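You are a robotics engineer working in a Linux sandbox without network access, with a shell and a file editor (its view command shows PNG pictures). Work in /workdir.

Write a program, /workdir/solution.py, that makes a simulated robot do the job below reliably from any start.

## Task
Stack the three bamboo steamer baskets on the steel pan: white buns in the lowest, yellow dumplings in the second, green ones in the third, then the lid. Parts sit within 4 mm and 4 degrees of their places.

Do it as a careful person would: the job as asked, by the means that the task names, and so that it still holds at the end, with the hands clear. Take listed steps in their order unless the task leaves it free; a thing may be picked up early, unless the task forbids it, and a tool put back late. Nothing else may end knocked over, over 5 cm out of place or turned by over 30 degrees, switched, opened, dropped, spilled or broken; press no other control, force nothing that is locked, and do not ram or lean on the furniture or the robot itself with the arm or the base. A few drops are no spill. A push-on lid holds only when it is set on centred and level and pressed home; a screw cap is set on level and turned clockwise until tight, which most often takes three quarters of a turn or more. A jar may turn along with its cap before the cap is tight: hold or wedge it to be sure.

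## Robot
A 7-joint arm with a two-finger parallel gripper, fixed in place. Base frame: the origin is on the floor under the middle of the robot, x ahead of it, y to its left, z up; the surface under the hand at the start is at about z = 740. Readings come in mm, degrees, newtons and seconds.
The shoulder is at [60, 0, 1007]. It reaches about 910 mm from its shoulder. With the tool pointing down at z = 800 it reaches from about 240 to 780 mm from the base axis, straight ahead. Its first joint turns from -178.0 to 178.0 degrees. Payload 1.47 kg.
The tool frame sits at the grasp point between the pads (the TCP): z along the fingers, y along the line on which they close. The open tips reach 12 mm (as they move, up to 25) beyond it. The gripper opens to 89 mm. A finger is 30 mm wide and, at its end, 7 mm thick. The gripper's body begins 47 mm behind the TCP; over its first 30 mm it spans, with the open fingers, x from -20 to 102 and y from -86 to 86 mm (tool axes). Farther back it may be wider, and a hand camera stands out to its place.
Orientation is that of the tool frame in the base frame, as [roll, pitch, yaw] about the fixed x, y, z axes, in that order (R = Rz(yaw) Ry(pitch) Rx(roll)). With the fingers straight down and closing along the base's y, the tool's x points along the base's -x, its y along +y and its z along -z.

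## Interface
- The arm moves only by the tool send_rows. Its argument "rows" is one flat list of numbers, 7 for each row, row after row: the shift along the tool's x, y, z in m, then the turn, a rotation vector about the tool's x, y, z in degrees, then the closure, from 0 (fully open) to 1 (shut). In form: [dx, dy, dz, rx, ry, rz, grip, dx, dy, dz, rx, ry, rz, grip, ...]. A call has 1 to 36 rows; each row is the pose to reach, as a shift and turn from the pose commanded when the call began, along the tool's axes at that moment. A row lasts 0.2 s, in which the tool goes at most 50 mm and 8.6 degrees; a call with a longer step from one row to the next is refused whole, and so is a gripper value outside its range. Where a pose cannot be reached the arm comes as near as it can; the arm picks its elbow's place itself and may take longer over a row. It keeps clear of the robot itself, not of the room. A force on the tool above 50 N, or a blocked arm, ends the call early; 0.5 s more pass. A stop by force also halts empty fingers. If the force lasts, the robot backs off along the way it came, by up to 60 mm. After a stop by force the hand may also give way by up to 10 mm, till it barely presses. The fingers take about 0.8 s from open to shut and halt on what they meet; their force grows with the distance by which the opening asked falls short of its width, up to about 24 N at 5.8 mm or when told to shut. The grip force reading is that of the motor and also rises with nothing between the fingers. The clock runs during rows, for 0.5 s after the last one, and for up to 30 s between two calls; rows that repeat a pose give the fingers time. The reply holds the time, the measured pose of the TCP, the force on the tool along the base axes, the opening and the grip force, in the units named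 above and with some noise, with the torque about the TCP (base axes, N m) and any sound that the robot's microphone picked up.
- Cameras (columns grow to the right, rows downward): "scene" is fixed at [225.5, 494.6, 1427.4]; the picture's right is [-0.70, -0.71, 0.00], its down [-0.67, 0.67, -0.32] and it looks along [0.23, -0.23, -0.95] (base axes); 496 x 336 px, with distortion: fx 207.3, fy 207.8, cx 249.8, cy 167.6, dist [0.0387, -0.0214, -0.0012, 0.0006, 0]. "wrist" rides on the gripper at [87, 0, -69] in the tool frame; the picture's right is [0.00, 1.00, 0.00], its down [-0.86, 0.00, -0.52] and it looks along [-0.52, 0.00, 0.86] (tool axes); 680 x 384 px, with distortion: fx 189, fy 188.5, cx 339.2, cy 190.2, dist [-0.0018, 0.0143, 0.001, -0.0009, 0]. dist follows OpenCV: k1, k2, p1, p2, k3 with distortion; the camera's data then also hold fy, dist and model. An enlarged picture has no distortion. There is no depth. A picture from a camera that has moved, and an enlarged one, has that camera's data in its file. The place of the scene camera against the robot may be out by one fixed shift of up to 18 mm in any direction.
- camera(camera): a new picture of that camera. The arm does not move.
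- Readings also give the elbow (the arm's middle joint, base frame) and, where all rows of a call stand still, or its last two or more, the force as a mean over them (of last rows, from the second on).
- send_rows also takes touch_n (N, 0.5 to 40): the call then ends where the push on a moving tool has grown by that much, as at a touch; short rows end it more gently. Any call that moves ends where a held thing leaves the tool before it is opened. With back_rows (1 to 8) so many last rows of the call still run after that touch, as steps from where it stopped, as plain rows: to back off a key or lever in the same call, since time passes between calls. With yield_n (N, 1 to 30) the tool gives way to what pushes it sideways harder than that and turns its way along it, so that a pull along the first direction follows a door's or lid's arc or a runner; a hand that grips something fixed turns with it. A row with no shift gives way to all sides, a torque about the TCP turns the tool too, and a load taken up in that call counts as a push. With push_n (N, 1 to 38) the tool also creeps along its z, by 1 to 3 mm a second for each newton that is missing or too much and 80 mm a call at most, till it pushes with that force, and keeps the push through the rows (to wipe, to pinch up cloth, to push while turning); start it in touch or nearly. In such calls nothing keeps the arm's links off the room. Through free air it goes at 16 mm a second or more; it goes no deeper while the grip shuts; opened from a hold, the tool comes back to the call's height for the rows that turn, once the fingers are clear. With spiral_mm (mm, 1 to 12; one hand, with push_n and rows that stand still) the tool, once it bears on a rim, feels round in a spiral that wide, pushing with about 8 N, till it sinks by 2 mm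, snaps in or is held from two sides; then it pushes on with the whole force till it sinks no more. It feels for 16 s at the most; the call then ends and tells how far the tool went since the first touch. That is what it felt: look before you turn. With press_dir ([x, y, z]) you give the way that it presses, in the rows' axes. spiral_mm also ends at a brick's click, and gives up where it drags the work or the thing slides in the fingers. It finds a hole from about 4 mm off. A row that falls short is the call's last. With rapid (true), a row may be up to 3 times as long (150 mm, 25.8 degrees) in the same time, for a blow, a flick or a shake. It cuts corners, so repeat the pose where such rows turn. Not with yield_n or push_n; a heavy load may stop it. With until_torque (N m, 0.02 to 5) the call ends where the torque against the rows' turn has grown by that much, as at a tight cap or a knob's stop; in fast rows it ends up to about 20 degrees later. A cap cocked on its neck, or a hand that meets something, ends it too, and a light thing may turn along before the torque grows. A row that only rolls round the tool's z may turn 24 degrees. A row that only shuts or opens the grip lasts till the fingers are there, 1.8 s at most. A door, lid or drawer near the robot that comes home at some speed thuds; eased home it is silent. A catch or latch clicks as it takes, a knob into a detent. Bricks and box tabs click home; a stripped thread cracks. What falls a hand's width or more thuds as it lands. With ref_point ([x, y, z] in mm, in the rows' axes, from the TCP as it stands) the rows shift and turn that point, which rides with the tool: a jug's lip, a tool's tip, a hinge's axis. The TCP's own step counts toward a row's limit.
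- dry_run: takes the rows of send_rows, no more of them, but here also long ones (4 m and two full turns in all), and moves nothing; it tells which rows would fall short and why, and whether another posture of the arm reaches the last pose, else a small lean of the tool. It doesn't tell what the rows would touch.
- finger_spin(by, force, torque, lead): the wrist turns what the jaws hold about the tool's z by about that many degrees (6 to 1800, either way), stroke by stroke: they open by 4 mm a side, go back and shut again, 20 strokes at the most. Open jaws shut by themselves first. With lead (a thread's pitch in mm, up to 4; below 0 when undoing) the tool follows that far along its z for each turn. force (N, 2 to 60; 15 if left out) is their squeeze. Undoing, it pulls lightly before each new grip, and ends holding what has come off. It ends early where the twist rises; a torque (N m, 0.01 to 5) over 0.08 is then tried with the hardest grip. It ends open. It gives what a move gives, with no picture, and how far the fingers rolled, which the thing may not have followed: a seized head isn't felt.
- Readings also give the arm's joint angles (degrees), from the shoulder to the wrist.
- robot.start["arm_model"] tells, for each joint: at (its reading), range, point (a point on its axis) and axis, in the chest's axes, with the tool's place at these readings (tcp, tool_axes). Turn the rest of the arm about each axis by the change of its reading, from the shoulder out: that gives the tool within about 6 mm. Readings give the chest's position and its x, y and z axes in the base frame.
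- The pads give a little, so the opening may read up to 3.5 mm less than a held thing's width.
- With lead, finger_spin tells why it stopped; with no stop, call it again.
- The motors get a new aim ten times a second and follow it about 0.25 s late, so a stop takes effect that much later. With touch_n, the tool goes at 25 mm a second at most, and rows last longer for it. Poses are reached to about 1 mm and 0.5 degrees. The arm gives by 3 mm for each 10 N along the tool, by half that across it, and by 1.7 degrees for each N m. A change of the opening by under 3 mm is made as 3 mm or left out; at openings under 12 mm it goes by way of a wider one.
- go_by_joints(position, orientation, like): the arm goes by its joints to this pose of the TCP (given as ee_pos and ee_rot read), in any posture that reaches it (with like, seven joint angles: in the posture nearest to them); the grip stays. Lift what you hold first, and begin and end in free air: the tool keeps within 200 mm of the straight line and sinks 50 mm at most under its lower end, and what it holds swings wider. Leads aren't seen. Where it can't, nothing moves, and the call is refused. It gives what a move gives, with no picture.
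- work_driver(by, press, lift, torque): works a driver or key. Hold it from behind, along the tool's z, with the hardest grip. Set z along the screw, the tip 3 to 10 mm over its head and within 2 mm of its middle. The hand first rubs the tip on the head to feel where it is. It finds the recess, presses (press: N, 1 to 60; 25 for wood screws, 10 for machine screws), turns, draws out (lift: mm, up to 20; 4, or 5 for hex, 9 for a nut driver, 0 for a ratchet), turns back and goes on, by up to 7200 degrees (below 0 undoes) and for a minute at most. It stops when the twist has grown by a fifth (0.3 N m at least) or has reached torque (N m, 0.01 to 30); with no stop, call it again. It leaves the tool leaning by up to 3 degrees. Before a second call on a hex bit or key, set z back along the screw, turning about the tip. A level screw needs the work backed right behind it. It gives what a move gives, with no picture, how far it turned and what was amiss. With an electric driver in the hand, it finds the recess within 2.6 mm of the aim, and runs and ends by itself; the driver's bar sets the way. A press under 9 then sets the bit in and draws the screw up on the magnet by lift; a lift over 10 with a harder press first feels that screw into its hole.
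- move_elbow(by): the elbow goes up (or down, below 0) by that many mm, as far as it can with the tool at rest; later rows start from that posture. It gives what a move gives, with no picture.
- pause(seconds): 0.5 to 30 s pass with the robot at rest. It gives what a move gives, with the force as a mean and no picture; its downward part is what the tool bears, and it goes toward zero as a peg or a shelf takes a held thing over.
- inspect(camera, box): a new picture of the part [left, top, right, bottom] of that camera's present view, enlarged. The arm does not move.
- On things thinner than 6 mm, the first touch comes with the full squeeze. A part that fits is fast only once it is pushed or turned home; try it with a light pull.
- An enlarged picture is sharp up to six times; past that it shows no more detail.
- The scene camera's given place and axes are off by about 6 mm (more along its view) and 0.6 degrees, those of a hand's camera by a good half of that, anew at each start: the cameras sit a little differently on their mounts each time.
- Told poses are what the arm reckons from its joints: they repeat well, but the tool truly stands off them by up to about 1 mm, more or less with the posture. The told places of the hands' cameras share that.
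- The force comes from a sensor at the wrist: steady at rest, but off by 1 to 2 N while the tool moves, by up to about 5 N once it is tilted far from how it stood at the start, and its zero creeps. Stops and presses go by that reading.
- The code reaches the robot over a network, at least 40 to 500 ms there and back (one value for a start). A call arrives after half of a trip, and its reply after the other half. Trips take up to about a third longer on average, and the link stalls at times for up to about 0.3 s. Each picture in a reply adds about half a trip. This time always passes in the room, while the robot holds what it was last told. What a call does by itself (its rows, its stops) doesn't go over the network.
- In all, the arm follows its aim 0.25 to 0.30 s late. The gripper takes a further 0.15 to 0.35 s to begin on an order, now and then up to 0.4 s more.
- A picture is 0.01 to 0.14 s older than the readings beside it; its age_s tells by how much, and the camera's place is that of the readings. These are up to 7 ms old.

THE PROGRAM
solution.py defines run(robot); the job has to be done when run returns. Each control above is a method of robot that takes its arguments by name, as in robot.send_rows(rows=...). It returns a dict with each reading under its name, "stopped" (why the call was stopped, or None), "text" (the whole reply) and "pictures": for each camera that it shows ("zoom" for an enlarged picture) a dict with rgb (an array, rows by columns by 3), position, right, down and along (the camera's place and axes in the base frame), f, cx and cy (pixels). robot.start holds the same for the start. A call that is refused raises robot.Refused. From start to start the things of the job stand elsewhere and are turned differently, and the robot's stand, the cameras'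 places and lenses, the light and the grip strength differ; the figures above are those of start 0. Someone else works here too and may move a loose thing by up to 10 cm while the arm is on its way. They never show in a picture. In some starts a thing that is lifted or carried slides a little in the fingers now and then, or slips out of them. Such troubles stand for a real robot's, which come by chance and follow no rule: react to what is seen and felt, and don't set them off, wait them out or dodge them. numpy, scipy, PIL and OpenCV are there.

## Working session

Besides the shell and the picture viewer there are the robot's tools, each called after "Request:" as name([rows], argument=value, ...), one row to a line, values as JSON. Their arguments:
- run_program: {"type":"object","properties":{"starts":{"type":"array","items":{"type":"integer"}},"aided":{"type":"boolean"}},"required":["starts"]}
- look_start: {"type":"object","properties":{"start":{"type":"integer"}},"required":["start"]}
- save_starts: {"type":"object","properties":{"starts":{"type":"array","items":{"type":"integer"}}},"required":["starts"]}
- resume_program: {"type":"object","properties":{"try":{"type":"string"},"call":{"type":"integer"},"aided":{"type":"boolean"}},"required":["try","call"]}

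Start 0 reads:
time_s: 0.0
ee_pos: [412.8, 207.6, 1058.1]
ee_rot: [-179.9, -0.1, -180.0]
force: [0.0, 0.0, 0.0]
wrist_torque: [0.0, 0.0, 0.0]
finger_gap: 88.7
grasp_force: 0.0
joint angles: [65.7, -15.9, -30.6, 115.9, -8.2, 78.2, -142.2]
elbow: [69.2, -45.2, 1300.9]
chest position: [0.2, 0.0, 1007.0]
chest axes: [[1.0, 0.0, 0.0], [0.0, 1.0, 0.0], [0.0, 0.0, 1.0]]
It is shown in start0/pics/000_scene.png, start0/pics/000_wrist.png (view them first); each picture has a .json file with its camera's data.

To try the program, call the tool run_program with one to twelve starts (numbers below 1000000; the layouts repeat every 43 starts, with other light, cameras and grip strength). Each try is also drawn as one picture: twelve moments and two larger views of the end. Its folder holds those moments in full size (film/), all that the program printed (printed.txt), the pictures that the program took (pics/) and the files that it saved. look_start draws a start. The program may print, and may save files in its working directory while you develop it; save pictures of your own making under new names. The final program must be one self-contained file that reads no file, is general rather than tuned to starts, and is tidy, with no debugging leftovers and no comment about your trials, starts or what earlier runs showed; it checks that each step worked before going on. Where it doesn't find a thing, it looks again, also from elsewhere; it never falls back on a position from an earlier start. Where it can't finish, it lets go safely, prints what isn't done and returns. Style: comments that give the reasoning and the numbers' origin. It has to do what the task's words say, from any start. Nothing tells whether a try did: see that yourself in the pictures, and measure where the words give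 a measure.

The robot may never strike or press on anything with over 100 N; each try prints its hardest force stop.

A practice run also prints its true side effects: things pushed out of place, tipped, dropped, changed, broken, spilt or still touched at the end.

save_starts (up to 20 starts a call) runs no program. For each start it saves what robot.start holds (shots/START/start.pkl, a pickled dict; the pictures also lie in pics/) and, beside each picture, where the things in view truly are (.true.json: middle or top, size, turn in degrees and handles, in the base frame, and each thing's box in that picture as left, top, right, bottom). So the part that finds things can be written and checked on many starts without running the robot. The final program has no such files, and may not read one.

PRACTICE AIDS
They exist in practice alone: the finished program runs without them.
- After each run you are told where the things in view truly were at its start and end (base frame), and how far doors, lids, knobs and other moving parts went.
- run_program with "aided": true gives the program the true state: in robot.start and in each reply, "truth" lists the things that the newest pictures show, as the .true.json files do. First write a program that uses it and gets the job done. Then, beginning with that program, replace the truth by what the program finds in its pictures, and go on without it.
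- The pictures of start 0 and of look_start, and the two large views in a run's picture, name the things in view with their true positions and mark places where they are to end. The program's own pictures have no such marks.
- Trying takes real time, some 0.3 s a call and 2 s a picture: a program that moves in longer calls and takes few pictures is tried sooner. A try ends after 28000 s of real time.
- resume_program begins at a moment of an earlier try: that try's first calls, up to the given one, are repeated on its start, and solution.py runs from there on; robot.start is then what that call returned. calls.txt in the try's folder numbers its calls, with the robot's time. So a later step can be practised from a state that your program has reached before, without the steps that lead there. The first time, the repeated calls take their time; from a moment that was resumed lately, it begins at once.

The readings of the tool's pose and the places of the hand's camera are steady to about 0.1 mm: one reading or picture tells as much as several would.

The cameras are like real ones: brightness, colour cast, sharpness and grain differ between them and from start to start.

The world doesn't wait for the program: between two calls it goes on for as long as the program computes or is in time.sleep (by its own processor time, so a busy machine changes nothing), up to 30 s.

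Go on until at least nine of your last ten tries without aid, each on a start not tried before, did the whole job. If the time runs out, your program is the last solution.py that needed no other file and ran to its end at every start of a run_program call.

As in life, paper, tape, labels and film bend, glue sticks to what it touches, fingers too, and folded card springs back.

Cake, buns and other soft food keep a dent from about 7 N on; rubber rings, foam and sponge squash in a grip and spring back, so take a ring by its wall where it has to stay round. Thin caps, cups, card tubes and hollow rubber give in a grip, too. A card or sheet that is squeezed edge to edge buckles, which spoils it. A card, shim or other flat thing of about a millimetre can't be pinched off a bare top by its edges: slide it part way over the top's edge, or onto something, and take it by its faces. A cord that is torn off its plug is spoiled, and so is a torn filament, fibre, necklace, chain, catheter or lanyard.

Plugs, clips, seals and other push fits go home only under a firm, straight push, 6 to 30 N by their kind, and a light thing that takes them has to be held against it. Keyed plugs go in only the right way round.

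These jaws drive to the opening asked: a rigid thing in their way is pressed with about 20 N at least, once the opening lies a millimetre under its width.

```bash
cd /workdir && ls -laR . | head -50 && cat start0/pics/*.json; nproc; free -g; python3 -c "import cv2, numpy, scipy; print(cv2.__version__, numpy.__version__, scipy.__version__)"
```

```text
.:
total 16
drwxr-xr-x  4 agent agent 4096 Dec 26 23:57 .
drwxr-xr-x 22 root  root  4096 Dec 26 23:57 ..
drwxr-xr-x  2 agent agent 4096 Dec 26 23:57 pics
drwxr-xr-x  3 agent agent 4096 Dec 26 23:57 start0

./pics:
total 8
drwxr-xr-x 2 agent agent 4096 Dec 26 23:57 .
drwxr-xr-x 4 agent agent 4096 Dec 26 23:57 ..

./start0:
total 12
drwxr-xr-x 3 agent agent 4096 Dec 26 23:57 .
drwxr-xr-x 4 agent agent 4096 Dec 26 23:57 ..
drwxr-xr-x 2 agent agent 4096 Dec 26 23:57 pics

./start0/pics:
total 676
drwxr-xr-x 2 agent agent   4096 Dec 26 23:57 .
drwxr-xr-x 3 agent agent   4096 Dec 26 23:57 ..
-rw-r--r-- 1 agent agent    275 Jan  1  1970 000_scene.json
-rw-r--r-- 1 agent agent 245093 Jan  1  1970 000_scene.png
-rw-r--r-- 1 agent agent    270 Jan  1  1970 000_wrist.json
-rw-r--r-- 1 agent agent 428550 Jan  1  1970 000_wrist.png
{"position": [225.5, 494.6, 1427.4], "right": [-0.7041, -0.7101, 0.0], "down": [-0.6723, 0.6666, -0.322], "along": [0.2286, -0.2267, -0.9467], "f": 207.3, "cx": 249.8, "cy": 167.6, "fy": 207.8, "dist": [0.0387, -0.0214, -0.0012, 0.0006, 0], "model": "radial", "age_s": 0.037}{"position": [326.8, 208.7, 1128.1], "right": [0.0004, 1.0, -0.0022], "down": [0.8571, 0.0009, 0.5152], "along": [0.5152, -0.002, -0.8571], "f": 189.0, "cx": 339.2, "cy": 190.2, "fy": 188.5, "dist": [-0.0018, 0.0143, 0.001, -0.0009, 0], "model": "radial", "age_s": 0.03}2
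               total        used        free      shared  buff/cache   available
Mem:               3           0           3           0           0           3
Swap:              0           0           0
4.12.0 2.3.5 1.16.1
```

View /workdir/start0/pics/000_scene.png

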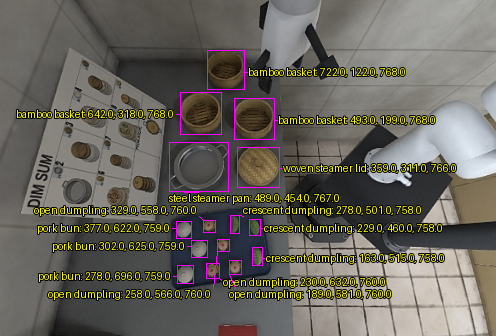

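View /workdir/start0/pics/000_wrist.png

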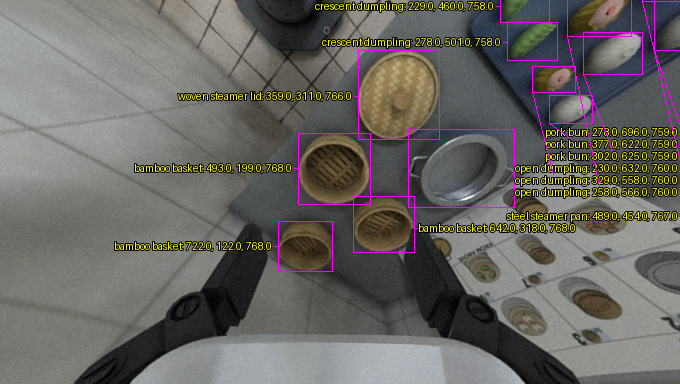

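Request:
save_starts(starts=[0,1,2,3,4,5,6,7,8,9,10,11,12,13,14,15,16,17,18,19])

```text
shots/0: start.pkl, pics/000_scene.true.json, pics/000_wrist.true.json
shots/1: start.pkl, pics/000_scene.true.json, pics/000_wrist.true.json
shots/2: start.pkl, pics/000_scene.true.json, pics/000_wrist.true.json
shots/3: start.pkl, pics/000_scene.true.json, pics/000_wrist.true.json
shots/4: start.pkl, pics/000_scene.true.json, pics/000_wrist.true.json
shots/5: start.pkl, pics/000_scene.true.json, pics/000_wrist.true.json
shots/6: start.pkl, pics/000_scene.true.json, pics/000_wrist.true.json
shots/7: start.pkl, pics/000_scene.true.json, pics/000_wrist.true.json
shots/8: start.pkl, pics/000_scene.true.json, pics/000_wrist.true.json
shots/9: start.pkl, pics/000_scene.true.json, pics/000_wrist.true.json
shots/10: start.pkl, pics/000_scene.true.json, pics/000_wrist.true.json
shots/11: start.pkl, pics/000_scene.true.json, pics/000_wrist.true.json
shots/12: start.pkl, pics/000_scene.true.json, pics/000_wrist.true.json
shots/13: start.pkl, pics/000_scene.true.json, pics/000_wrist.true.json
shots/14: start.pkl, pics/000_scene.true.json, pics/000_wrist.true.json
shots/15: start.pkl, pics/000_scene.true.json, pics/000_wrist.true.json
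shots/16: start.pkl, pics/000_scene.true.json, pics/000_wrist.true.json
shots/17: start.pkl, pics/000_scene.true.json, pics/000_wrist.true.json
shots/18: start.pkl, pics/000_scene.true.json, pics/000_wrist.true.json
shots/19: start.pkl, pics/000_scene.true.json, pics/000_wrist.true.json
```

Request:
look_start(start=1)

```text
time_s: 0.0
ee_pos: [187.9, 412.2, 1069.1]
ee_rot: [-179.9, 0.0, -180.0]
force: [0.0, 0.0, 0.0]
wrist_torque: [0.0, 0.0, 0.0]
finger_gap: 88.8
grasp_force: 0.1
joint angles: [72.1, -9.2, 0.6, 110.1, 0.1, 79.2, -107.3]
elbow: [61.1, 4.9, 1304.9]
chest position: [-0.2, 0.1, 1006.9]
chest axes: [[1.0, 0.0, 0.0], [0.0, 1.0, 0.0], [0.0, 0.0, 1.0]]
pictures: runs/002_start1/pics/000_scene.png, runs/002_start1/pics/000_wrist.png
```

```bash
cd /workdir && ls -R shots/0 runs; cat shots/0/pics/000_scene.true.json; echo; python3 -c "
import pickle
s=pickle.load(open('shots/0/start.pkl','rb'))
for k,v in s.items():
    if k=='pictures':
        for c,p in v.items(): print(c,{kk:(vv if kk!='rgb' else vv.shape) for kk,vv in p.items()})
    else: print(k,v)
"
```

```text
runs:
002_start1

runs/002_start1:
pics

runs/002_start1/pics:
000_scene.json
000_scene.png
000_wrist.json
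000_wrist.png

shots/0:
pics
start.pkl

shots/0/pics:
000_scene.json
000_scene.png
000_scene.true.json
000_wrist.json
000_wrist.png
000_wrist.true.json
{"time_s": 0.0, "things": [{"name": "steel steamer pan", "centre": [489.0, 454.0, 767.0], "size": [158.0, 214.0, 54.0], "yaw": -7.0, "tilt": 0, "foot_top_z": [740.0, 794.0], "box": [169, 142, 228, 191]}, {"name": "bamboo basket", "centre": [493.0, 199.0, 768.0], "size": [138.0, 138.0, 57.0], "yaw": -44.0, "tilt": 0, "foot_top_z": [740.0, 797.0], "box": [234, 98, 274, 139]}, {"name": "pork bun", "centre": [278.0, 696.0, 759.0], "size": [44.0, 44.0, 31.0], "yaw": -47.0, "tilt": 0, "foot_top_z": [744.0, 775.0], "box": [177, 265, 193, 283]}, {"name": "pork bun", "centre": [377.0, 622.0, 759.0], "size": [44.0, 44.0, 31.0], "yaw": -35.0, "tilt": 0, "foot_top_z": [744.0, 775.0], "box": [176, 221, 191, 238]}, {"name": "pork bun", "centre": [302.0, 625.0, 759.0], "size": [44.0, 44.0, 31.0], "yaw": -23.0, "tilt": 0, "foot_top_z": [744.0, 775.0], "box": [191, 240, 207, 257]}, {"name": "bamboo basket", "centre": [642.0, 318.0, 768.0], "size": [138.0, 138.0, 57.0], "yaw": -29.0, "tilt": 0, "foot_top_z": [740.0, 797.0], "box": [180, 92, 221, 134]}, {"name": "open dumpling", "centre": [230.0, 632.0, 760.0], "size": [33.0, 32.0, 32.0], "yaw": -47.0, "tilt": 0, "foot_top_z": [744.0, 776.0], "box": [206, 263, 219, 278]}, {"name": "open dumpling", "centre": [329.0, 558.0, 760.0], "size": [33.0, 32.0, 32.0], "yaw": -35.0, "tilt": 0, "foot_top_z": [744.0, 776.0], "box": [203, 220, 215, 232]}, {"name": "open dumpling", "centre": [189.0, 581.0, 760.0], "size": [33.0, 32.0, 32.0], "yaw": -23.0, "tilt": 0, "foot_top_z": [744.0, 776.0], "box": [229, 260, 241, 274]}, {"name": "open dumpling", "centre": [258.0, 566.0, 760.0], "size": [33.0, 32.0, 32.0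], "yaw": -11.0, "tilt": 0, "foot_top_z": [744.0, 776.0], "box": [217, 239, 229, 251]}, {"name": "bamboo basket", "centre": [722.0, 122.0, 768.0], "size": [138.0, 138.0, 57.0], "yaw": 121.0, "tilt": 0, "foot_top_z": [740.0, 797.0], "box": [207, 50, 244, 89]}, {"name": "crescent dumpling", "centre": [278.0, 501.0, 758.0], "size": [52.0, 28.0, 28.0], "yaw": -47.0, "tilt": 0, "foot_top_z": [744.0, 772.0], "box": [230, 215, 239, 233]}, {"name": "crescent dumpling", "centre": [163.0, 515.0, 758.0], "size": [52.0, 28.0, 28.0], "yaw": -35.0, "tilt": 0, "foot_top_z": [744.0, 772.0], "box": [252, 247, 262, 265]}, {"name": "crescent dumpling", "centre": [229.0, 460.0, 758.0], "size": [52.0, 28.0, 28.0], "yaw": -23.0, "tilt": 0, "foot_top_z": [744.0, 772.0], "box": [249, 219, 260, 235]}, {"name": "woven steamer lid", "centre": [359.0, 311.0, 766.0], "size": [138.0, 138.0, 53.0], "yaw": 131.0, "tilt": 0, "foot_top_z": [740.0, 793.0], "box": [237, 147, 279, 187]}]}
stopped None
text time_s: 0.0
ee_pos: [412.8, 207.6, 1058.1]
ee_rot: [-179.9, -0.1, -180.0]
force: [0.0, 0.0, 0.0]
wrist_torque: [0.0, 0.0, 0.0]
finger_gap: 88.7
grasp_force: 0.0
joint angles: [65.7, -15.9, -30.6, 115.9, -8.2, 78.2, -142.2]
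elbow: [69.2, -45.2, 1300.9]
chest position: [0.2, 0.0, 1007.0]
chest axes: [[1.0, 0.0, 0.0], [0.0, 1.0, 0.0], [0.0, 0.0, 1.0]]
time_s 0.0
ee_pos [412.8, 207.6, 1058.1]
ee_rot [-179.9, -0.1, -180.0]
force [0.0, 0.0, 0.0]
wrist_torque [0.0, 0.0, 0.0]
finger_gap 88.7
grasp_force 0.0
joint angles [65.7, -15.9, -30.6, 115.9, -8.2, 78.2, -142.2]
elbow [69.2, -45.2, 1300.9]
chest position [0.2, 0.0, 1007.0]
chest axes [[1.0, 0.0, 0.0], [0.0, 1.0, 0.0], [0.0, 0.0, 1.0]]
scene {'position': array([ 225.5,  494.6, 1427.4]), 'right': array([-0.7041, -0.7101,  0.    ]), 'down': array([-0.6723,  0.6666, -0.322 ]), 'along': array([ 0.2286, -0.2267, -0.9467]), 'f': 207.3, 'cx': 249.8, 'cy': 167.6, 'fy': 207.8, 'dist': array([ 0.0387, -0.0214, -0.0012,  0.0006,  0.    ]), 'model': 'radial', 'age_s': 0.037, 'rgb': (336, 496, 3)}
wrist {'position': array([ 326.8,  208.7, 1128.1]), 'right': array([ 4.0e-04,  1.0e+00, -2.2e-03]), 'down': array([0.8571, 0.0009, 0.5152]), 'along': array([ 0.5152, -0.002 , -0.8571]), 'f': 189.0, 'cx': 339.2, 'cy': 190.2, 'fy': 188.5, 'dist': array([-0.0018,  0.0143,  0.001 , -0.0009,  0.    ]), 'model': 'radial', 'age_s': 0.03, 'rgb': (384, 680, 3)}
arm_model {'at': [65.66, -15.91, -30.57, 115.88, -8.21, 78.19, -142.2], 'range': [[-175.0, 175.0], [-116.0, 118.0], [-175.0, 175.0], [-3.0, 181.0], [-175.0, 175.0], [-95.0, 178.0], [-175.0, 175.0]], 'point': [[60.0, 0.0, 0.0], [60.0, 0.0, 0.0], [26.9, -73.2, 281.8], [69.1, -44.6, 294.2], [353.3, 161.6, 298.2], [353.3, 161.6, 298.2], [413.2, 208.0, 201.0]], 'axis': [[0.0, 0.0, 1.0], [-0.9111, 0.4122, 0.0], [-0.113, -0.2498, 0.9617], [-0.5829, 0.8005, 0.1394], [0.7733, 0.5992, -0.2073], [-0.6126, 0.7904, -0.0003], [-0.0019, -0.0019, -1.0]], 'slides': [False, False, False, False, False, False, False], 'tcp': [412.9, 207.7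, 51.2], 'tool_axes': [[-1.0, 0.0004, 0.0019], [0.0004, 1.0, -0.0019], [-0.0019, -0.0019, -1.0]]}
```

View /workdir/runs/002_start1/pics/000_scene.png

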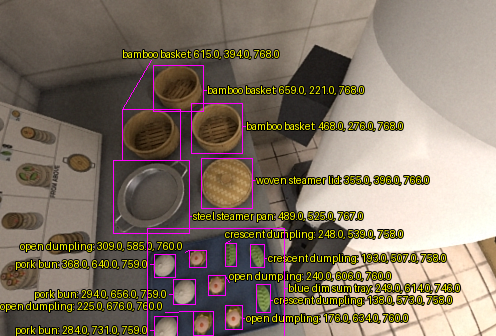

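Request:
save_starts(starts=[20,21,22,23,24,25,26,27,28,29,30,31,32,33,34,35,36,37,38,39])

```text
shots/20: start.pkl, pics/000_scene.true.json, pics/000_wrist.true.json
shots/21: start.pkl, pics/000_scene.true.json, pics/000_wrist.true.json
shots/22: start.pkl, pics/000_scene.true.json, pics/000_wrist.true.json
shots/23: start.pkl, pics/000_scene.true.json, pics/000_wrist.true.json
shots/24: start.pkl, pics/000_scene.true.json, pics/000_wrist.true.json
shots/25: start.pkl, pics/000_scene.true.json, pics/000_wrist.true.json
shots/26: start.pkl, pics/000_scene.true.json, pics/000_wrist.true.json
shots/27: start.pkl, pics/000_scene.true.json, pics/000_wrist.true.json
shots/28: start.pkl, pics/000_scene.true.json, pics/000_wrist.true.json
shots/29: start.pkl, pics/000_scene.true.json, pics/000_wrist.true.json
shots/30: start.pkl, pics/000_scene.true.json, pics/000_wrist.true.json
shots/31: start.pkl, pics/000_scene.true.json, pics/000_wrist.true.json
shots/32: start.pkl, pics/000_scene.true.json, pics/000_wrist.true.json
shots/33: start.pkl, pics/000_scene.true.json, pics/000_wrist.true.json
shots/34: start.pkl, pics/000_scene.true.json, pics/000_wrist.true.json
shots/35: start.pkl, pics/000_scene.true.json, pics/000_wrist.true.json
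shots/36: start.pkl, pics/000_scene.true.json, pics/000_wrist.true.json
shots/37: start.pkl, pics/000_scene.true.json, pics/000_wrist.true.json
shots/38: start.pkl, pics/000_scene.true.json, pics/000_wrist.true.json
shots/39: start.pkl, pics/000_scene.true.json, pics/000_wrist.true.json
```

Request:
save_starts(starts=[40,41,42])

```text
shots/40: start.pkl, pics/000_scene.true.json, pics/000_wrist.true.json
shots/41: start.pkl, pics/000_scene.true.json, pics/000_wrist.true.json
shots/42: start.pkl, pics/000_scene.true.json, pics/000_wrist.true.json
```

```bash
cd /workdir && mkdir -p dev && cat > dev/mont.py <<'E'
import pickle, numpy as np, cv2, json
for k,(a,b) in enumerate([(0,12),(12,24),(24,36),(36,43)]):
    ims=[]
    for i in range(a,b):
        s=pickle.load(open(f'shots/{i}/start.pkl','rb'))
        im=s['pictures']['scene']['rgb'][:,:,::-1].copy()
        im=cv2.resize(im,(496,336))
        cv2.putText(im,str(i),(5,20),0,0.7,(0,0,255),2)
        ims.append(im)
    while len(ims)<12: ims.append(np.zeros_like(ims[0]))
    cv2.imwrite(f'dev/m{k}.png',np.vstack([np.hstack(ims[r*3:r*3+3]) for r in range(4)]))
for i in range(43):
    s=pickle.load(open(f'shots/{i}/start.pkl','rb'))
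    T={}
    for c in ['scene','wrist']:
        for t in json.load(open(f'shots/{i}/pics/000_{c}.true.json'))['things']:
            T[(t['name'],tuple(t['centre']))]=t
    p=s['pictures']
    print(i,s['ee_pos'],s['ee_rot'],s['chest position'],'cam',p['scene']['position'],p['scene']['f'],p['scene']['rgb'].shape,p['wrist']['f'],p['wrist']['rgb'].shape)
    from collections import Counter
    print('    ',dict(Counter((k[0],tuple(v['size'])) for k,v in T.items())))
E
python3 dev/mont.py
```

```text
0 [412.8, 207.6, 1058.1] [-179.9, -0.1, -180.0] [0.2, 0.0, 1007.0] cam [ 225.5  494.6 1427.4] 207.3 (336, 496, 3) 189.0 (384, 680, 3)
     {('steel steamer pan', (158.0, 214.0, 54.0)): 1, ('bamboo basket', (138.0, 138.0, 57.0)): 3, ('pork bun', (44.0, 44.0, 31.0)): 3, ('open dumpling', (33.0, 32.0, 32.0)): 4, ('crescent dumpling', (52.0, 28.0, 28.0)): 3, ('woven steamer lid', (138.0, 138.0, 53.0)): 1}
1 [187.9, 412.2, 1069.1] [-179.9, 0.0, -180.0] [-0.2, 0.1, 1006.9] cam [ 224.5  492.6 1267.8] 189.2 (336, 496, 3) 189.0 (384, 680, 3)
     {('steel steamer pan', (158.0, 214.0, 54.0)): 1, ('bamboo basket', (138.0, 138.0, 57.0)): 3, ('pork bun', (44.0, 44.0, 31.0)): 3, ('open dumpling', (33.0, 32.0, 32.0)): 4, ('crescent dumpling', (52.0, 28.0, 28.0)): 3, ('woven steamer lid', (138.0, 138.0, 53.0)): 1, ('blue dim sum tray', (200.0, 290.0, 12.0)): 1}
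2 [219.3, 371.0, 1097.6] [-180.0, 0.0, 180.0] [0.1, -0.1, 1007.1] cam [ 396.4  638.9 1429.2] 213.5 (336, 496, 3) 189.0 (384, 680, 3)
     {('steel steamer pan', (158.0, 214.0, 54.0)): 1, ('bamboo basket', (138.0, 138.0, 57.0)): 3, ('pork bun', (44.0, 44.0, 31.0)): 3, ('open dumpling', (33.0, 32.0, 32.0)): 4, ('crescent dumpling', (52.0, 28.0, 28.0)): 3, ('woven steamer lid', (138.0, 138.0, 53.0)): 1, ('blue dim sum tray', (200.0, 290.0, 12.0)): 1}
3 [404.1, 349.2, 1044.2] [180.0, 0.0, 180.0] [0.1, 0.0, 1007.1] cam [  66.4  503.  1272.9] 212.2 (336, 496, 3) 189.0 (384, 680, 3)
     {('steel steamer pan', (158.0, 214.0, 54.0)): 1, ('bamboo basket', (138.0, 138.0, 57.0)): 3, ('pork bun', (44.0, 44.0, 31.0)): 3, ('open dumpling', (33.0, 32.0, 32.0)): 4, ('crescent dumpling', (52.0, 28.0, 28.0)): 3, ('woven steamer lid', (138.0, 138.0, 53.0)): 1, ('blue dim sum tray', (200.0, 290.0, 12.0)): 1}
4 [115.8, 401.9, 1020.7] [180.0, 0.0, 180.0] [-0.0, -0.2, 1007.0] cam [ 397.3  496.3 1426.6] 209.2 (336, 496, 3) 189.0 (384, 680, 3)
     {('steel steamer pan', (158.0, 214.0, 54.0)): 1, ('bamboo basket', (138.0, 138.0, 57.0)): 3, ('pork bun', (44.0, 44.0, 31.0)): 3, ('open dumpling', (33.0, 32.0, 32.0)): 4, ('crescent dumpling', (52.0, 28.0, 28.0)): 3, ('woven steamer lid', (138.0, 138.0, 53.0)): 1, ('blue dim sum tray', (200.0, 290.0, 12.0)): 1}
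5 [-14.9, 416.1, 998.7] [180.0, 0.0, -179.9] [-0.1, 0.3, 1006.8] cam [ 213.1  637.9 1270.6] 195.6 (336, 496, 3) 189.0 (384, 680, 3)Traceback (most recent call last):
  File "/workdir/dev/mont.py", line 21, in <module>
    print('    ',dict(Counter((k[0],tuple(v['size'])) for k,v in T.items())))
                      ~~~~~~~^^^^^^^^^^^^^^^^^^^^^^^^^^^^^^^^^^^^^^^^^^^^^^
    self.update(iterable, **kwds)
    ~~~~~~~~~~~^^^^^^^^^^^^^^^^^^
    _count_elements(self, iterable)
    ~~~~~~~~~~~~~~~^^^^^^^^^^^^^^^^
  File "/workdir/dev/mont.py", line 21, in <genexpr>
    print('    ',dict(Counter((k[0],tuple(v['size'])) for k,v in T.items())))
                                          ~^^^^^^^^
KeyError: 'size'
```

```bash
cd /workdir && cat > dev/surv.py <<'E'
import pickle, numpy as np, cv2, json
from collections import Counter
for i in range(43):
    s=pickle.load(open(f'shots/{i}/start.pkl','rb'))
    T={}
    for c in ['wrist','scene']:
        for t in json.load(open(f'shots/{i}/pics/000_{c}.true.json'))['things']:
            if 'size' not in t: print('   ',t); continue
            T[(t['name'],tuple(t['centre']))]=t
    p=s['pictures']
    print(i,s['ee_pos'],s['chest position'][2],'cam',p['scene']['position'],p['scene']['f'],p['wrist']['f'])
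    print('    ',[(k[0][-6:],k[1],n) for k,n in Counter((k[0],tuple(int(x) for x in v['size'])) for k,v in T.items()).items()]) if i%6==0 else None
    print('    ',[(k[0][-4:],*[int(x) for x in k[1][:2]],int(np.hypot(k[1][0]-60,k[1][1]))) for k,v in T.items() if 'dumpl' not in k[0] and 'bun' not in k[0]], Counter(k[0][:4] for k in T if 'dumpl' in k[0] or 'bun' in k[0]).most_common(), 'maxfood',max([int(np.hypot(k[1][0]-60,k[1][1])) for k in T if 'dumpl' in k[0] or 'bun' in k[0]]), set(v['foot_top_z'][0] for v in T.values()))
E
python3 dev/surv.py
```

```text
0 [412.8, 207.6, 1058.1] 1007.0 cam [ 225.5  494.6 1427.4] 207.3 189.0
     [('er pan', (158, 214, 54), 1), ('basket', (138, 138, 57), 3), ('rk bun', (44, 44, 31), 3), ('mpling', (33, 32, 32), 4), ('mpling', (52, 28, 28), 3), ('er lid', (138, 138, 53), 1)]
     [(' pan', 489, 454, 624), ('sket', 493, 199, 476), ('sket', 642, 318, 663), ('sket', 722, 122, 673), (' lid', 359, 311, 431)] [('open', 4), ('pork', 3), ('cres', 3)] maxfood 729 {744.0, 740.0}
1 [187.9, 412.2, 1069.1] 1006.9 cam [ 224.5  492.6 1267.8] 189.2 189.0
     [(' pan', 489, 525, 677), ('sket', 468, 276, 492), ('sket', 615, 394, 680), ('sket', 659, 221, 638), (' lid', 355, 396, 493), ('tray', 249, 614, 642)] [('open', 4), ('pork', 3), ('cres', 3)] maxfood 764 {744.0, 740.0}
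2 [219.3, 371.0, 1097.6] 1007.1 cam [ 396.4  638.9 1429.2] 213.5 189.0
     [(' pan', 454, 419, 575), ('sket', 457, 175, 433), ('sket', 592, 288, 604), ('sket', 637, 116, 588), (' lid', 316, 300, 394), ('tray', 236, 561, 587)] [('open', 4), ('pork', 3), ('cres', 3)] maxfood 706 {744.0, 740.0}
3 [404.1, 349.2, 1044.2] 1007.1 cam [  66.4  503.  1272.9] 212.2 189.0
     [(' pan', 525, 419, 625), ('sket', 510, 165, 479), ('sket', 663, 288, 668), ('sket', 704, 107, 652), (' lid', 382, 309, 446), ('tray', 301, 526, 578)] [('open', 4), ('pork', 3), ('cres', 3)] maxfood 698 {744.0, 740.0}
4 [115.8, 401.9, 1020.7] 1007.0 cam [ 397.3  496.3 1426.6] 209.2 189.0
     [(' pan', 454, 489, 627), ('sket', 442, 237, 449), ('sket', 596, 357, 644), ('sket', 689, 177, 653), (' lid', 310, 367, 444), ('tray', 246, 616, 643)] [('open', 4), ('pork', 3), ('cres', 3)] maxfood 764 {744.0, 740.0}
    {'name': 'red gift box right inner wall', 'centre': [-11.0, 626.0, 741.0], 'handles': [[3.0, 612.0, 741.0]], 'moves': 'turns', 'axis': [-0.71, -0.71, 0.0], 'pivot': [-30.0, 645.0, 741.0], 'now': 0.0, 'shut_open': [90.0, 0.0], 'box': [434, 98, 494, 165]}
    {'name': 'red gift box right inner wall', 'centre': [-11.0, 626.0, 741.0], 'handles': [[3.0, 612.0, 741.0]], 'moves': 'turns', 'axis': [-0.71, -0.71, 0.0], 'pivot': [-30.0, 645.0, 741.0], 'now': 0.0, 'shut_open': [90.0, 0.0], 'box': [315, 229, 342, 282]}
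5 [-14.9, 416.1, 998.7] 1006.8 cam [ 213.1  637.9 1270.6] 195.6 189.0
     [(' pan', 419, 383, 524), ('sket', 422, 139, 387), ('sket', 556, 252, 556), ('sket', 625, 29, 565), (' lid', 259, 292, 353)] [('open', 4), ('pork', 3), ('cres', 3)] maxfood 653 {744.0, 740.0}
6 [357.2, 128.5, 1056.5] 1007.0 cam [ 401.2  493.2 1427.1] 205.7 189.0
     [('er pan', (158, 214, 54), 1), ('basket', (138, 138, 57), 3), ('rk bun', (44, 44, 31), 3), ('mpling', (33, 32, 32), 4), ('mpling', (52, 28, 28), 3), ('er lid', (138, 138, 53), 1)]
     [(' pan', 560, 454, 675), ('sket', 561, 190, 535), ('sket', 701, 328, 720), ('sket', 756, 125, 707), (' lid', 450, 307, 496)] [('open', 4), ('pork', 3), ('cres', 3)] maxfood 730 {744.0, 740.0}
7 [445.4, 77.4, 1052.7] 1007.0 cam [ 221.2  634.1 1272.3] 202.3 189.0
     [(' pan', 489, 313, 531), ('sket', 512, 76, 458), ('sket', 663, 175, 627), ('sket', 655, -70, 599), (' lid', 313, 223, 337)] [('open', 4), ('pork', 3), ('cres', 3)] maxfood 584 {744.0, 740.0}
8 [117.6, 443.9, 1081.6] 1006.9 cam [ 217.1  636.4 1270.6] 201.1 189.0
     [(' pan', 419, 383, 524), ('sket', 422, 139, 387), ('sket', 556, 252, 556), ('sket', 604, 82, 550), (' lid', 274, 264, 339), ('tray', 198, 478, 497)] [('open', 4), ('pork', 3), ('cres', 3)] maxfood 619 {744.0, 740.0}
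9 [363.9, 391.0, 1088.8] 1007.0 cam [ 396.6  637.3 1270. ] 188.3 189.0
     [(' pan', 419, 454, 578), ('sket', 425, 188, 410), ('sket', 563, 312, 591), ('sket', 644, 112, 594), (' lid', 289, 324, 396), ('flet', 598, 632, 829)] [('open', 4), ('pork', 3), ('cres', 3)] maxfood 685 {744.0, 740.0}
10 [469.9, 253.3, 1003.0] 1006.9 cam [  57.   492.5 1428.5] 199.5 189.0
     [(' pan', 454, 489, 627), ('sket', 442, 242, 452), ('sket', 607, 372, 661), ('sket', 687, 187, 654), (' lid', 317, 352, 435)] [('open', 4), ('pork', 3), ('cres', 3)] maxfood 754 {744.0, 740.0}
11 [198.1, 348.5, 1000.4] 1007.0 cam [ 397.6  639.9 1268.5] 196.0 189.0
     [(' pan', 383, 419, 529), ('sket', 375, 164, 355), ('sket', 532, 270, 543), ('sket', 629, 105, 578), (' lid', 246, 280, 336), ('tray', 170, 552, 562)] [('open', 4), ('pork', 3), ('cres', 3)] maxfood 680 {744.0, 740.0}
12 [312.1, 322.7, 991.0] 1007.0 cam [ 230.2  641.2 1270.3] 250.0 189.0
     [('er pan', (158, 214, 54), 1), ('basket', (138, 138, 57), 3), ('rk bun', (44, 44, 31), 3), ('mpling', (33, 32, 32), 4), ('mpling', (52, 28, 28), 3), ('er lid', (138, 138, 53), 1), ('m tray', (200, 290, 12), 1)]
     [(' pan', 525, 419, 625), ('sket', 528, 175, 499), ('sket', 663, 288, 668), ('sket', 707, 112, 656), (' lid', 412, 280, 449), ('tray', 290, 507, 556)] [('open', 4), ('pork', 3), ('cres', 3)] maxfood 678 {744.0, 740.0}
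    {'name': 'red gift box right front ear', 'centre': [-11.0, 650.0, 741.0], 'handles': [[6.0, 638.0, 741.0]], 'moves': 'turns', 'axis': [-0.71, -0.71, 0.0], 'pivot': [-31.0, 666.0, 741.0], 'now': -0.0, 'shut_open': [90.0, 0.0], 'box': [416, 112, 446, 146]}
    {'name': 'red gift box right front ear', 'centre': [-11.0, 650.0, 741.0], 'handles': [[6.0, 638.0, 741.0]], 'moves': 'turns', 'axis': [-0.71, -0.71, 0.0], 'pivot': [-31.0, 666.0, 741.0], 'now': -0.0, 'shut_open': [90.0, 0.0], 'box': [318, 273, 341, 296]}
13 [-16.1, 456.7, 1081.7] 1007.1 cam [ 217.1  636.8 1430.3] 195.7 189.0
     [(' pan', 525, 419, 625), ('sket', 542, 151, 505), ('sket', 663, 288, 668), ('sket', 702, 45, 643), (' lid', 386, 285, 433)] [('open', 4), ('pork', 3), ('cres', 3)] maxfood 704 {744.0, 740.0}
    {'name': 'red gift box right front ear', 'centre': [24.0, 685.0, 741.0], 'handles': [[41.0, 673.0, 741.0]], 'moves': 'turns', 'axis': [-0.71, -0.71, 0.0], 'pivot': [5.0, 701.0, 741.0], 'now': -0.0, 'shut_open': [90.0, 0.0], 'box': [449, 112, 480, 145]}
    {'name': 'red gift box right front ear', 'centre': [24.0, 685.0, 741.0], 'handles': [[41.0, 673.0, 741.0]], 'moves': 'turns', 'axis': [-0.71, -0.71, 0.0], 'pivot': [5.0, 701.0, 741.0], 'now': -0.0, 'shut_open': [90.0, 0.0], 'box': [318, 349, 341, 359]}
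14 [7.0, 414.0, 1091.9] 1006.8 cam [ 219.9  634.3 1432.1] 189.5 189.0
     [(' pan', 560, 454, 675), ('sket', 575, 174, 543), ('sket', 698, 323, 715), ('sket', 736, 94, 682), (' lid', 404, 334, 479)] [('open', 4), ('pork', 3), ('cres', 3)] maxfood 753 {744.0, 740.0}
15 [454.0, 150.0, 995.7] 1007.0 cam [ 235.7  500.8 1272.1] 189.5 189.0
     [(' pan', 595, 419, 679), ('sket', 588, 164, 552), ('sket', 733, 288, 732), ('sket', 809, 158, 765), (' lid', 430, 318, 487)] [('open', 4), ('pork', 3), ('cres', 3)] maxfood 728 {744.0, 740.0}
16 [221.9, 331.4, 998.1] 1007.1 cam [  61.8  642.6 1430.7] 215.6 189.0
     [(' pan', 525, 489, 674), ('sket', 523, 224, 514), ('sket', 678, 363, 716), ('sket', 755, 172, 715), (' lid', 382, 365, 486), ('tray', 291, 628, 669)] [('open', 4), ('pork', 3), ('cres', 3)] maxfood 785 {744.0, 740.0}
17 [444.0, 278.9, 1045.7] 1007.0 cam [  55.   489.2 1429.3] 201.7 189.0
     [(' pan', 454, 348, 525), ('sket', 467, 74, 413), ('sket', 605, 232, 592), ('sket', 713, 70, 656), (' lid', 331, 220, 349), ('flet', 652, 500, 774)] [('open', 4), ('pork', 3), ('cres', 3)] maxfood 625 {744.0, 740.0}
18 [361.4, 289.1, 1085.0] 1007.0 cam [ 393.8  641.1 1428.8] 227.1 189.0
     [('er pan', (158, 214, 54), 1), ('basket', (138, 138, 57), 3), ('rk bun', (44, 44, 31), 3), ('mpling', (33, 32, 32), 4), ('mpling', (52, 28, 28), 3), ('er lid', (138, 138, 53), 1), ('m tray', (200, 290, 12), 1)]
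     [(' pan', 595, 419, 679), ('sket', 584, 164, 549), ('sket', 733, 288, 732), ('sket', 847, 128, 797), (' lid', 460, 290, 494), ('tray', 363, 529, 609)] [('open', 4), ('pork', 3), ('cres', 3)] maxfood 731 {744.0, 740.0}
19 [57.1, 389.0, 1055.9] 1006.9 cam [ 221.2  492.9 1427.2] 220.0 189.0
     [(' pan', 454, 419, 575), ('sket', 442, 164, 415), ('sket', 582, 282, 593), ('sket', 606, 40, 547), (' lid', 308, 310, 396), ('tray', 231, 553, 578)] [('open', 4), ('pork', 3), ('cres', 3)] maxfood 695 {744.0, 740.0}
20 [-82.3, 404.8, 1097.3] 1006.9 cam [ 392.2  644.2 1428.2] 189.5 189.0
     [(' pan', 454, 489, 627), ('sket', 459, 235, 463), ('sket', 589, 363, 641), ('sket', 617, 147, 576), (' lid', 330, 356, 446)] [('open', 4), ('pork', 3), ('cres', 3)] maxfood 765 {744.0, 740.0}
    {'name': 'red gift box right front ear', 'centre': [-117.0, 756.0, 741.0], 'handles': [[-100.0, 744.0, 741.0]], 'moves': 'turns', 'axis': [-0.71, -0.71, 0.0], 'pivot': [-137.0, 772.0, 741.0], 'now': -0.0, 'shut_open': [90.0, 0.0], 'box': [492, 119, 535, 160]}
    {'name': 'red gift box right front ear', 'centre': [-117.0, 756.0, 741.0], 'handles': [[-100.0, 744.0, 741.0]], 'moves': 'turns', 'axis': [-0.71, -0.71, 0.0], 'pivot': [-137.0, 772.0, 741.0], 'now': -0.0, 'shut_open': [90.0, 0.0], 'box': [131, 288, 152, 314]}
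21 [-125.6, 456.9, 995.6] 1007.1 cam [  61.   505.5 1429.5] 189.5 189.0
     [(' pan', 419, 525, 636), ('sket', 423, 243, 436), ('sket', 558, 387, 630), ('sket', 582, 144, 541), (' lid', 311, 357, 436)] [('open', 4), ('pork', 3), ('cres', 3)] maxfood 786 {744.0, 740.0}
22 [83.1, 353.0, 1037.9] 1007.1 cam [ 389.8  640.3 1270.8] 199.3 189.0
     [(' pan', 383, 489, 586), ('sket', 372, 239, 393), ('sket', 521, 358, 583), ('sket', 509, 129, 467), (' lid', 243, 376, 418), ('tray', 139, 616, 621)] [('open', 4), ('pork', 3), ('cres', 3)] maxfood 742 {744.0, 740.0}
23 [273.5, 274.7, 994.2] 1007.0 cam [ 401.7  499.8 1426.2] 203.7 189.0
     [(' pan', 454, 348, 525), ('sket', 457, 84, 405), ('sket', 592, 217, 574), ('sket', 631, -28, 571), (' lid', 337, 206, 345), ('tray', 221, 427, 456)] [('open', 4), ('pork', 3), ('cres', 3)] maxfood 574 {744.0, 740.0}
24 [95.1, 468.6, 995.0] 1007.2 cam [ 393.4  644.2 1267.8] 189.5 189.0
     [('er pan', (158, 214, 54), 1), ('basket', (138, 138, 57), 3), ('rk bun', (44, 44, 31), 3), ('mpling', (33, 32, 32), 4), ('mpling', (52, 28, 28), 3), ('er lid', (138, 138, 53), 1), ('m tray', (200, 290, 12), 1)]
     [(' pan', 454, 489, 627), ('sket', 458, 245, 467), ('sket', 592, 358, 641), ('sket', 649, 153, 608), (' lid', 321, 363, 447), ('tray', 258, 605, 636)] [('open', 4), ('pork', 3), ('cres', 3)] maxfood 758 {744.0, 740.0}
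    {'name': 'red gift box right front ear', 'centre': [-82.0, 720.0, 741.0], 'handles': [[-65.0, 709.0, 741.0]], 'moves': 'turns', 'axis': [-0.71, -0.71, 0.0], 'pivot': [-101.0, 737.0, 741.0], 'now': -0.0, 'shut_open': [90.0, 0.0], 'box': [440, 115, 477, 153]}
    {'name': 'red gift box right front ear', 'centre': [-82.0, 720.0, 741.0], 'handles': [[-65.0, 709.0, 741.0]], 'moves': 'turns', 'axis': [-0.71, -0.71, 0.0], 'pivot': [-101.0, 737.0, 741.0], 'now': -0.0, 'shut_open': [90.0, 0.0], 'box': [318, 128, 334, 143]}
25 [-90.9, 505.1, 1021.5] 1006.9 cam [ 392.5  645.9 1427.7] 198.5 189.0
     [(' pan', 454, 489, 627), ('sket', 458, 245, 467), ('sket', 604, 368, 656), ('sket', 649, 131, 603), (' lid', 330, 366, 454)] [('open', 4), ('pork', 3), ('cres', 3)] maxfood 746 {744.0, 740.0}
26 [58.2, 461.5, 1035.0] 1006.9 cam [ 394.2  500.  1426.8] 192.9 189.0
     [(' pan', 454, 489, 627), ('sket', 467, 227, 466), ('sket', 592, 358, 641), ('sket', 709, 187, 675), (' lid', 328, 354, 444), ('tray', 232, 614, 637)] [('open', 4), ('pork', 3), ('cres', 3)] maxfood 757 {744.0, 740.0}
27 [-90.8, 418.6, 1045.6] 1007.1 cam [ 215.3  640.5 1428.6] 204.2 189.0
     [(' pan', 419, 525, 636), ('sket', 396, 273, 432), ('sket', 556, 394, 633), ('sket', 596, 220, 579), (' lid', 281, 400, 456)] [('open', 4), ('pork', 3), ('cres', 3)] maxfood 774 {744.0, 740.0}
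28 [303.9, 435.2, 1073.6] 1007.1 cam [ 394.8  640.1 1268.9] 189.5 189.0
     [(' pan', 454, 489, 627), ('sket', 423, 240, 435), ('sket', 570, 327, 605), ('sket', 694, 170, 656), (' lid', 312, 381, 456), ('tray', 205, 600, 617)] [('open', 4), ('pork', 3), ('cres', 3)] maxfood 737 {744.0, 740.0}
    {'name': 'red gift box right inner wall', 'centre': [60.0, 697.0, 741.0], 'handles': [[73.0, 683.0, 741.0]], 'moves': 'turns', 'axis': [-0.71, -0.71, 0.0], 'pivot': [41.0, 716.0, 741.0], 'now': 0.0, 'shut_open': [90.0, 0.0], 'box': [443, 94, 493, 153]}
    {'name': 'red gift box right inner wall', 'centre': [60.0, 697.0, 741.0], 'handles': [[73.0, 683.0, 741.0]], 'moves': 'turns', 'axis': [-0.71, -0.71, 0.0], 'pivot': [41.0, 716.0, 741.0], 'now': 0.0, 'shut_open': [90.0, 0.0], 'box': [268, 167, 295, 194]}
29 [56.1, 431.5, 1067.4] 1007.1 cam [ 389.3  647.5 1428.8] 189.5 189.0
     [(' pan', 489, 454, 624), ('sket', 506, 181, 481), ('sket', 627, 323, 652), ('sket', 725, 142, 679), (' lid', 360, 318, 437)] [('open', 4), ('pork', 3), ('cres', 3)] maxfood 736 {744.0, 740.0}
30 [355.1, 296.7, 1098.1] 1007.2 cam [  58.1  638.  1431.1] 217.8 189.0
     [('er pan', (158, 214, 54), 1), ('basket', (138, 138, 57), 3), ('rk bun', (44, 44, 31), 3), ('mpling', (33, 32, 32), 4), ('mpling', (52, 28, 28), 3), ('er lid', (138, 138, 53), 1), ('m tray', (200, 290, 12), 1)]
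     [(' pan', 525, 419, 625), ('sket', 529, 165, 497), ('sket', 663, 288, 668), ('sket', 763, 125, 714), (' lid', 397, 273, 433), ('tray', 293, 520, 569)] [('open', 4), ('pork', 3), ('cres', 3)] maxfood 687 {744.0, 740.0}
    {'name': 'red gift box right front ear', 'centre': [-117.0, 614.0, 741.0], 'handles': [[-100.0, 603.0, 741.0]], 'moves': 'turns', 'axis': [-0.71, -0.71, 0.0], 'pivot': [-137.0, 631.0, 741.0], 'now': -0.0, 'shut_open': [90.0, 0.0], 'box': [467, 97, 507, 140]}
    {'name': 'red gift box right front ear', 'centre': [-117.0, 614.0, 741.0], 'handles': [[-100.0, 603.0, 741.0]], 'moves': 'turns', 'axis': [-0.71, -0.71, 0.0], 'pivot': [-137.0, 631.0, 741.0], 'now': -0.0, 'shut_open': [90.0, 0.0], 'box': [329, 164, 347, 177]}
31 [-97.4, 359.0, 1014.9] 1007.0 cam [ 390.9  641.6 1429.6] 212.3 189.0
     [(' pan', 419, 383, 524), ('sket', 427, 108, 382), ('sket', 549, 249, 548), ('sket', 645, 95, 592), (' lid', 271, 276, 347)] [('open', 4), ('pork', 3), ('cres', 3)] maxfood 660 {744.0, 740.0}
32 [224.4, 458.6, 1090.9] 1007.0 cam [ 391.8  640.7 1429.6] 239.2 189.0
     [(' pan', 348, 454, 537), ('sket', 352, 185, 345), ('sket', 486, 323, 534), ('sket', 590, 155, 552), (' lid', 215, 305, 342), ('tray', 110, 556, 558)] [('open', 4), ('pork', 3), ('cres', 3)] maxfood 678 {744.0, 740.0}
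33 [445.0, 291.4, 1075.1] 1007.1 cam [ 231.1  640.5 1271.1] 191.2 189.0
     [(' pan', 560, 454, 675), ('sket', 576, 161, 540), ('sket', 712, 329, 730), ('sket', 743, 70, 686), (' lid', 440, 307, 488), ('tray', 337, 557, 622)] [('open', 4), ('pork', 3), ('cres', 3)] maxfood 739 {744.0, 740.0}
34 [156.0, 392.7, 1097.5] 1007.0 cam [ 217.5  640.8 1428.1] 212.7 189.0
     [(' pan', 560, 383, 629), ('sket', 564, 139, 522), ('sket', 698, 252, 685), ('sket', 740, 88, 685), (' lid', 441, 243, 451), ('tray', 320, 527, 587)] [('open', 4), ('pork', 3), ('cres', 3)] maxfood 707 {744.0, 740.0}
35 [399.1, 105.4, 1055.5] 1007.0 cam [  60.4  490.5 1430.7] 257.7 189.0
     [(' pan', 560, 383, 629), ('sket', 564, 139, 522), ('sket', 698, 252, 685), ('sket', 746, 97, 692), (' lid', 419, 259, 442)] [('open', 4), ('pork', 3), ('cres', 3)] maxfood 659 {744.0, 740.0}
36 [366.4, 282.3, 1090.6] 1007.1 cam [  53.9  638.4 1429.5] 236.9 189.0
     [('er pan', (158, 214, 54), 1), ('basket', (138, 138, 57), 3), ('rk bun', (44, 44, 31), 3), ('mpling', (33, 32, 32), 4), ('mpling', (52, 28, 28), 3), ('er lid', (138, 138, 53), 1)]
     [(' pan', 419, 454, 578), ('sket', 403, 198, 396), ('sket', 556, 323, 591), ('sket', 588, 150, 548), (' lid', 286, 317, 389)] [('open', 4), ('pork', 3), ('cres', 3)] maxfood 688 {744.0, 740.0}
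37 [176.4, 473.6, 1011.2] 1006.9 cam [ 393.7  641.9 1268.4] 201.6 189.0
     [(' pan', 419, 454, 578), ('sket', 438, 184, 420), ('sket', 625, 319, 648), ('sket', 576, 51, 518), (' lid', 284, 326, 395), ('tray', 199, 553, 570)] [('open', 4), ('pork', 3), ('cres', 3)] maxfood 690 {744.0, 740.0}
38 [175.7, 341.6, 1019.7] 1007.0 cam [ 400.4  493.2 1427.2] 194.4 189.0
     [(' pan', 383, 489, 586), ('sket', 374, 238, 394), ('sket', 521, 358, 583), ('sket', 550, 176, 520), (' lid', 236, 363, 403), ('tray', 156, 640, 647)] [('open', 4), ('pork', 3), ('cres', 3)] maxfood 768 {744.0, 740.0}
    {'name': 'red gift box right front ear', 'centre': [-117.0, 685.0, 741.0], 'handles': [[-100.0, 673.0, 741.0]], 'moves': 'turns', 'axis': [-0.71, -0.71, 0.0], 'pivot': [-137.0, 701.0, 741.0], 'now': -0.0, 'shut_open': [90.0, 0.0], 'box': [426, 110, 467, 154]}
    {'name': 'red gift box right front ear', 'centre': [-117.0, 685.0, 741.0], 'handles': [[-100.0, 673.0, 741.0]], 'moves': 'turns', 'axis': [-0.71, -0.71, 0.0], 'pivot': [-137.0, 701.0, 741.0], 'now': -0.0, 'shut_open': [90.0, 0.0], 'box': [338, 172, 356, 188]}
39 [-117.3, 515.8, 991.0] 1007.1 cam [ 214.1  495.9 1427.2] 189.5 189.0
     [(' pan', 419, 454, 578), ('sket', 444, 179, 423), ('sket', 556, 323, 591), ('sket', 616, 86, 562), (' lid', 284, 328, 397)] [('open', 4), ('pork', 3), ('cres', 3)] maxfood 734 {744.0, 740.0}
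    {'name': 'red gift box right front ear', 'centre': [-82.0, 579.0, 741.0], 'handles': [[-65.0, 567.0, 741.0]], 'moves': 'turns', 'axis': [-0.71, -0.71, 0.0], 'pivot': [-101.0, 595.0, 741.0], 'now': -0.0, 'shut_open': [90.0, 0.0], 'box': [349, 75, 380, 114]}
    {'name': 'red gift box right front ear', 'centre': [-82.0, 579.0, 741.0], 'handles': [[-65.0, 567.0, 741.0]], 'moves': 'turns', 'axis': [-0.71, -0.71, 0.0], 'pivot': [-101.0, 595.0, 741.0], 'now': -0.0, 'shut_open': [90.0, 0.0], 'box': [320, 229, 341, 248]}
40 [-29.2, 532.2, 1089.0] 1007.1 cam [ 214.1  638.9 1429.7] 234.4 189.0
     [(' pan', 454, 348, 525), ('sket', 443, 84, 392), ('sket', 592, 217, 574), ('sket', 704, 40, 645), (' lid', 316, 213, 333)] [('open', 4), ('pork', 3), ('cres', 3)] maxfood 612 {744.0, 740.0}
41 [450.3, 106.7, 1020.1] 1006.9 cam [ 224.   491.9 1428. ] 221.5 189.0
     [(' pan', 525, 419, 625), ('sket', 528, 175, 499), ('sket', 663, 288, 668), ('sket', 702, 103, 650), (' lid', 385, 297, 440)] [('open', 4), ('pork', 3), ('cres', 3)] maxfood 730 {744.0, 740.0}
42 [256.5, 334.8, 1079.3] 1007.0 cam [ 400.   495.3 1426.6] 202.3 189.0
     [('er pan', (158, 214, 54), 1), ('basket', (138, 138, 57), 3), ('rk bun', (44, 44, 31), 3), ('mpling', (33, 32, 32), 4), ('mpling', (52, 28, 28), 3), ('er lid', (138, 138, 53), 1), ('m tray', (200, 290, 12), 1)]
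     [(' pan', 489, 383, 575), ('sket', 493, 139, 454), ('sket', 627, 252, 620), ('sket', 665, 85, 610), (' lid', 365, 244, 390), ('tray', 274, 499, 542)] [('open', 4), ('pork', 3), ('cres', 3)] maxfood 664 {744.0, 740.0}
```

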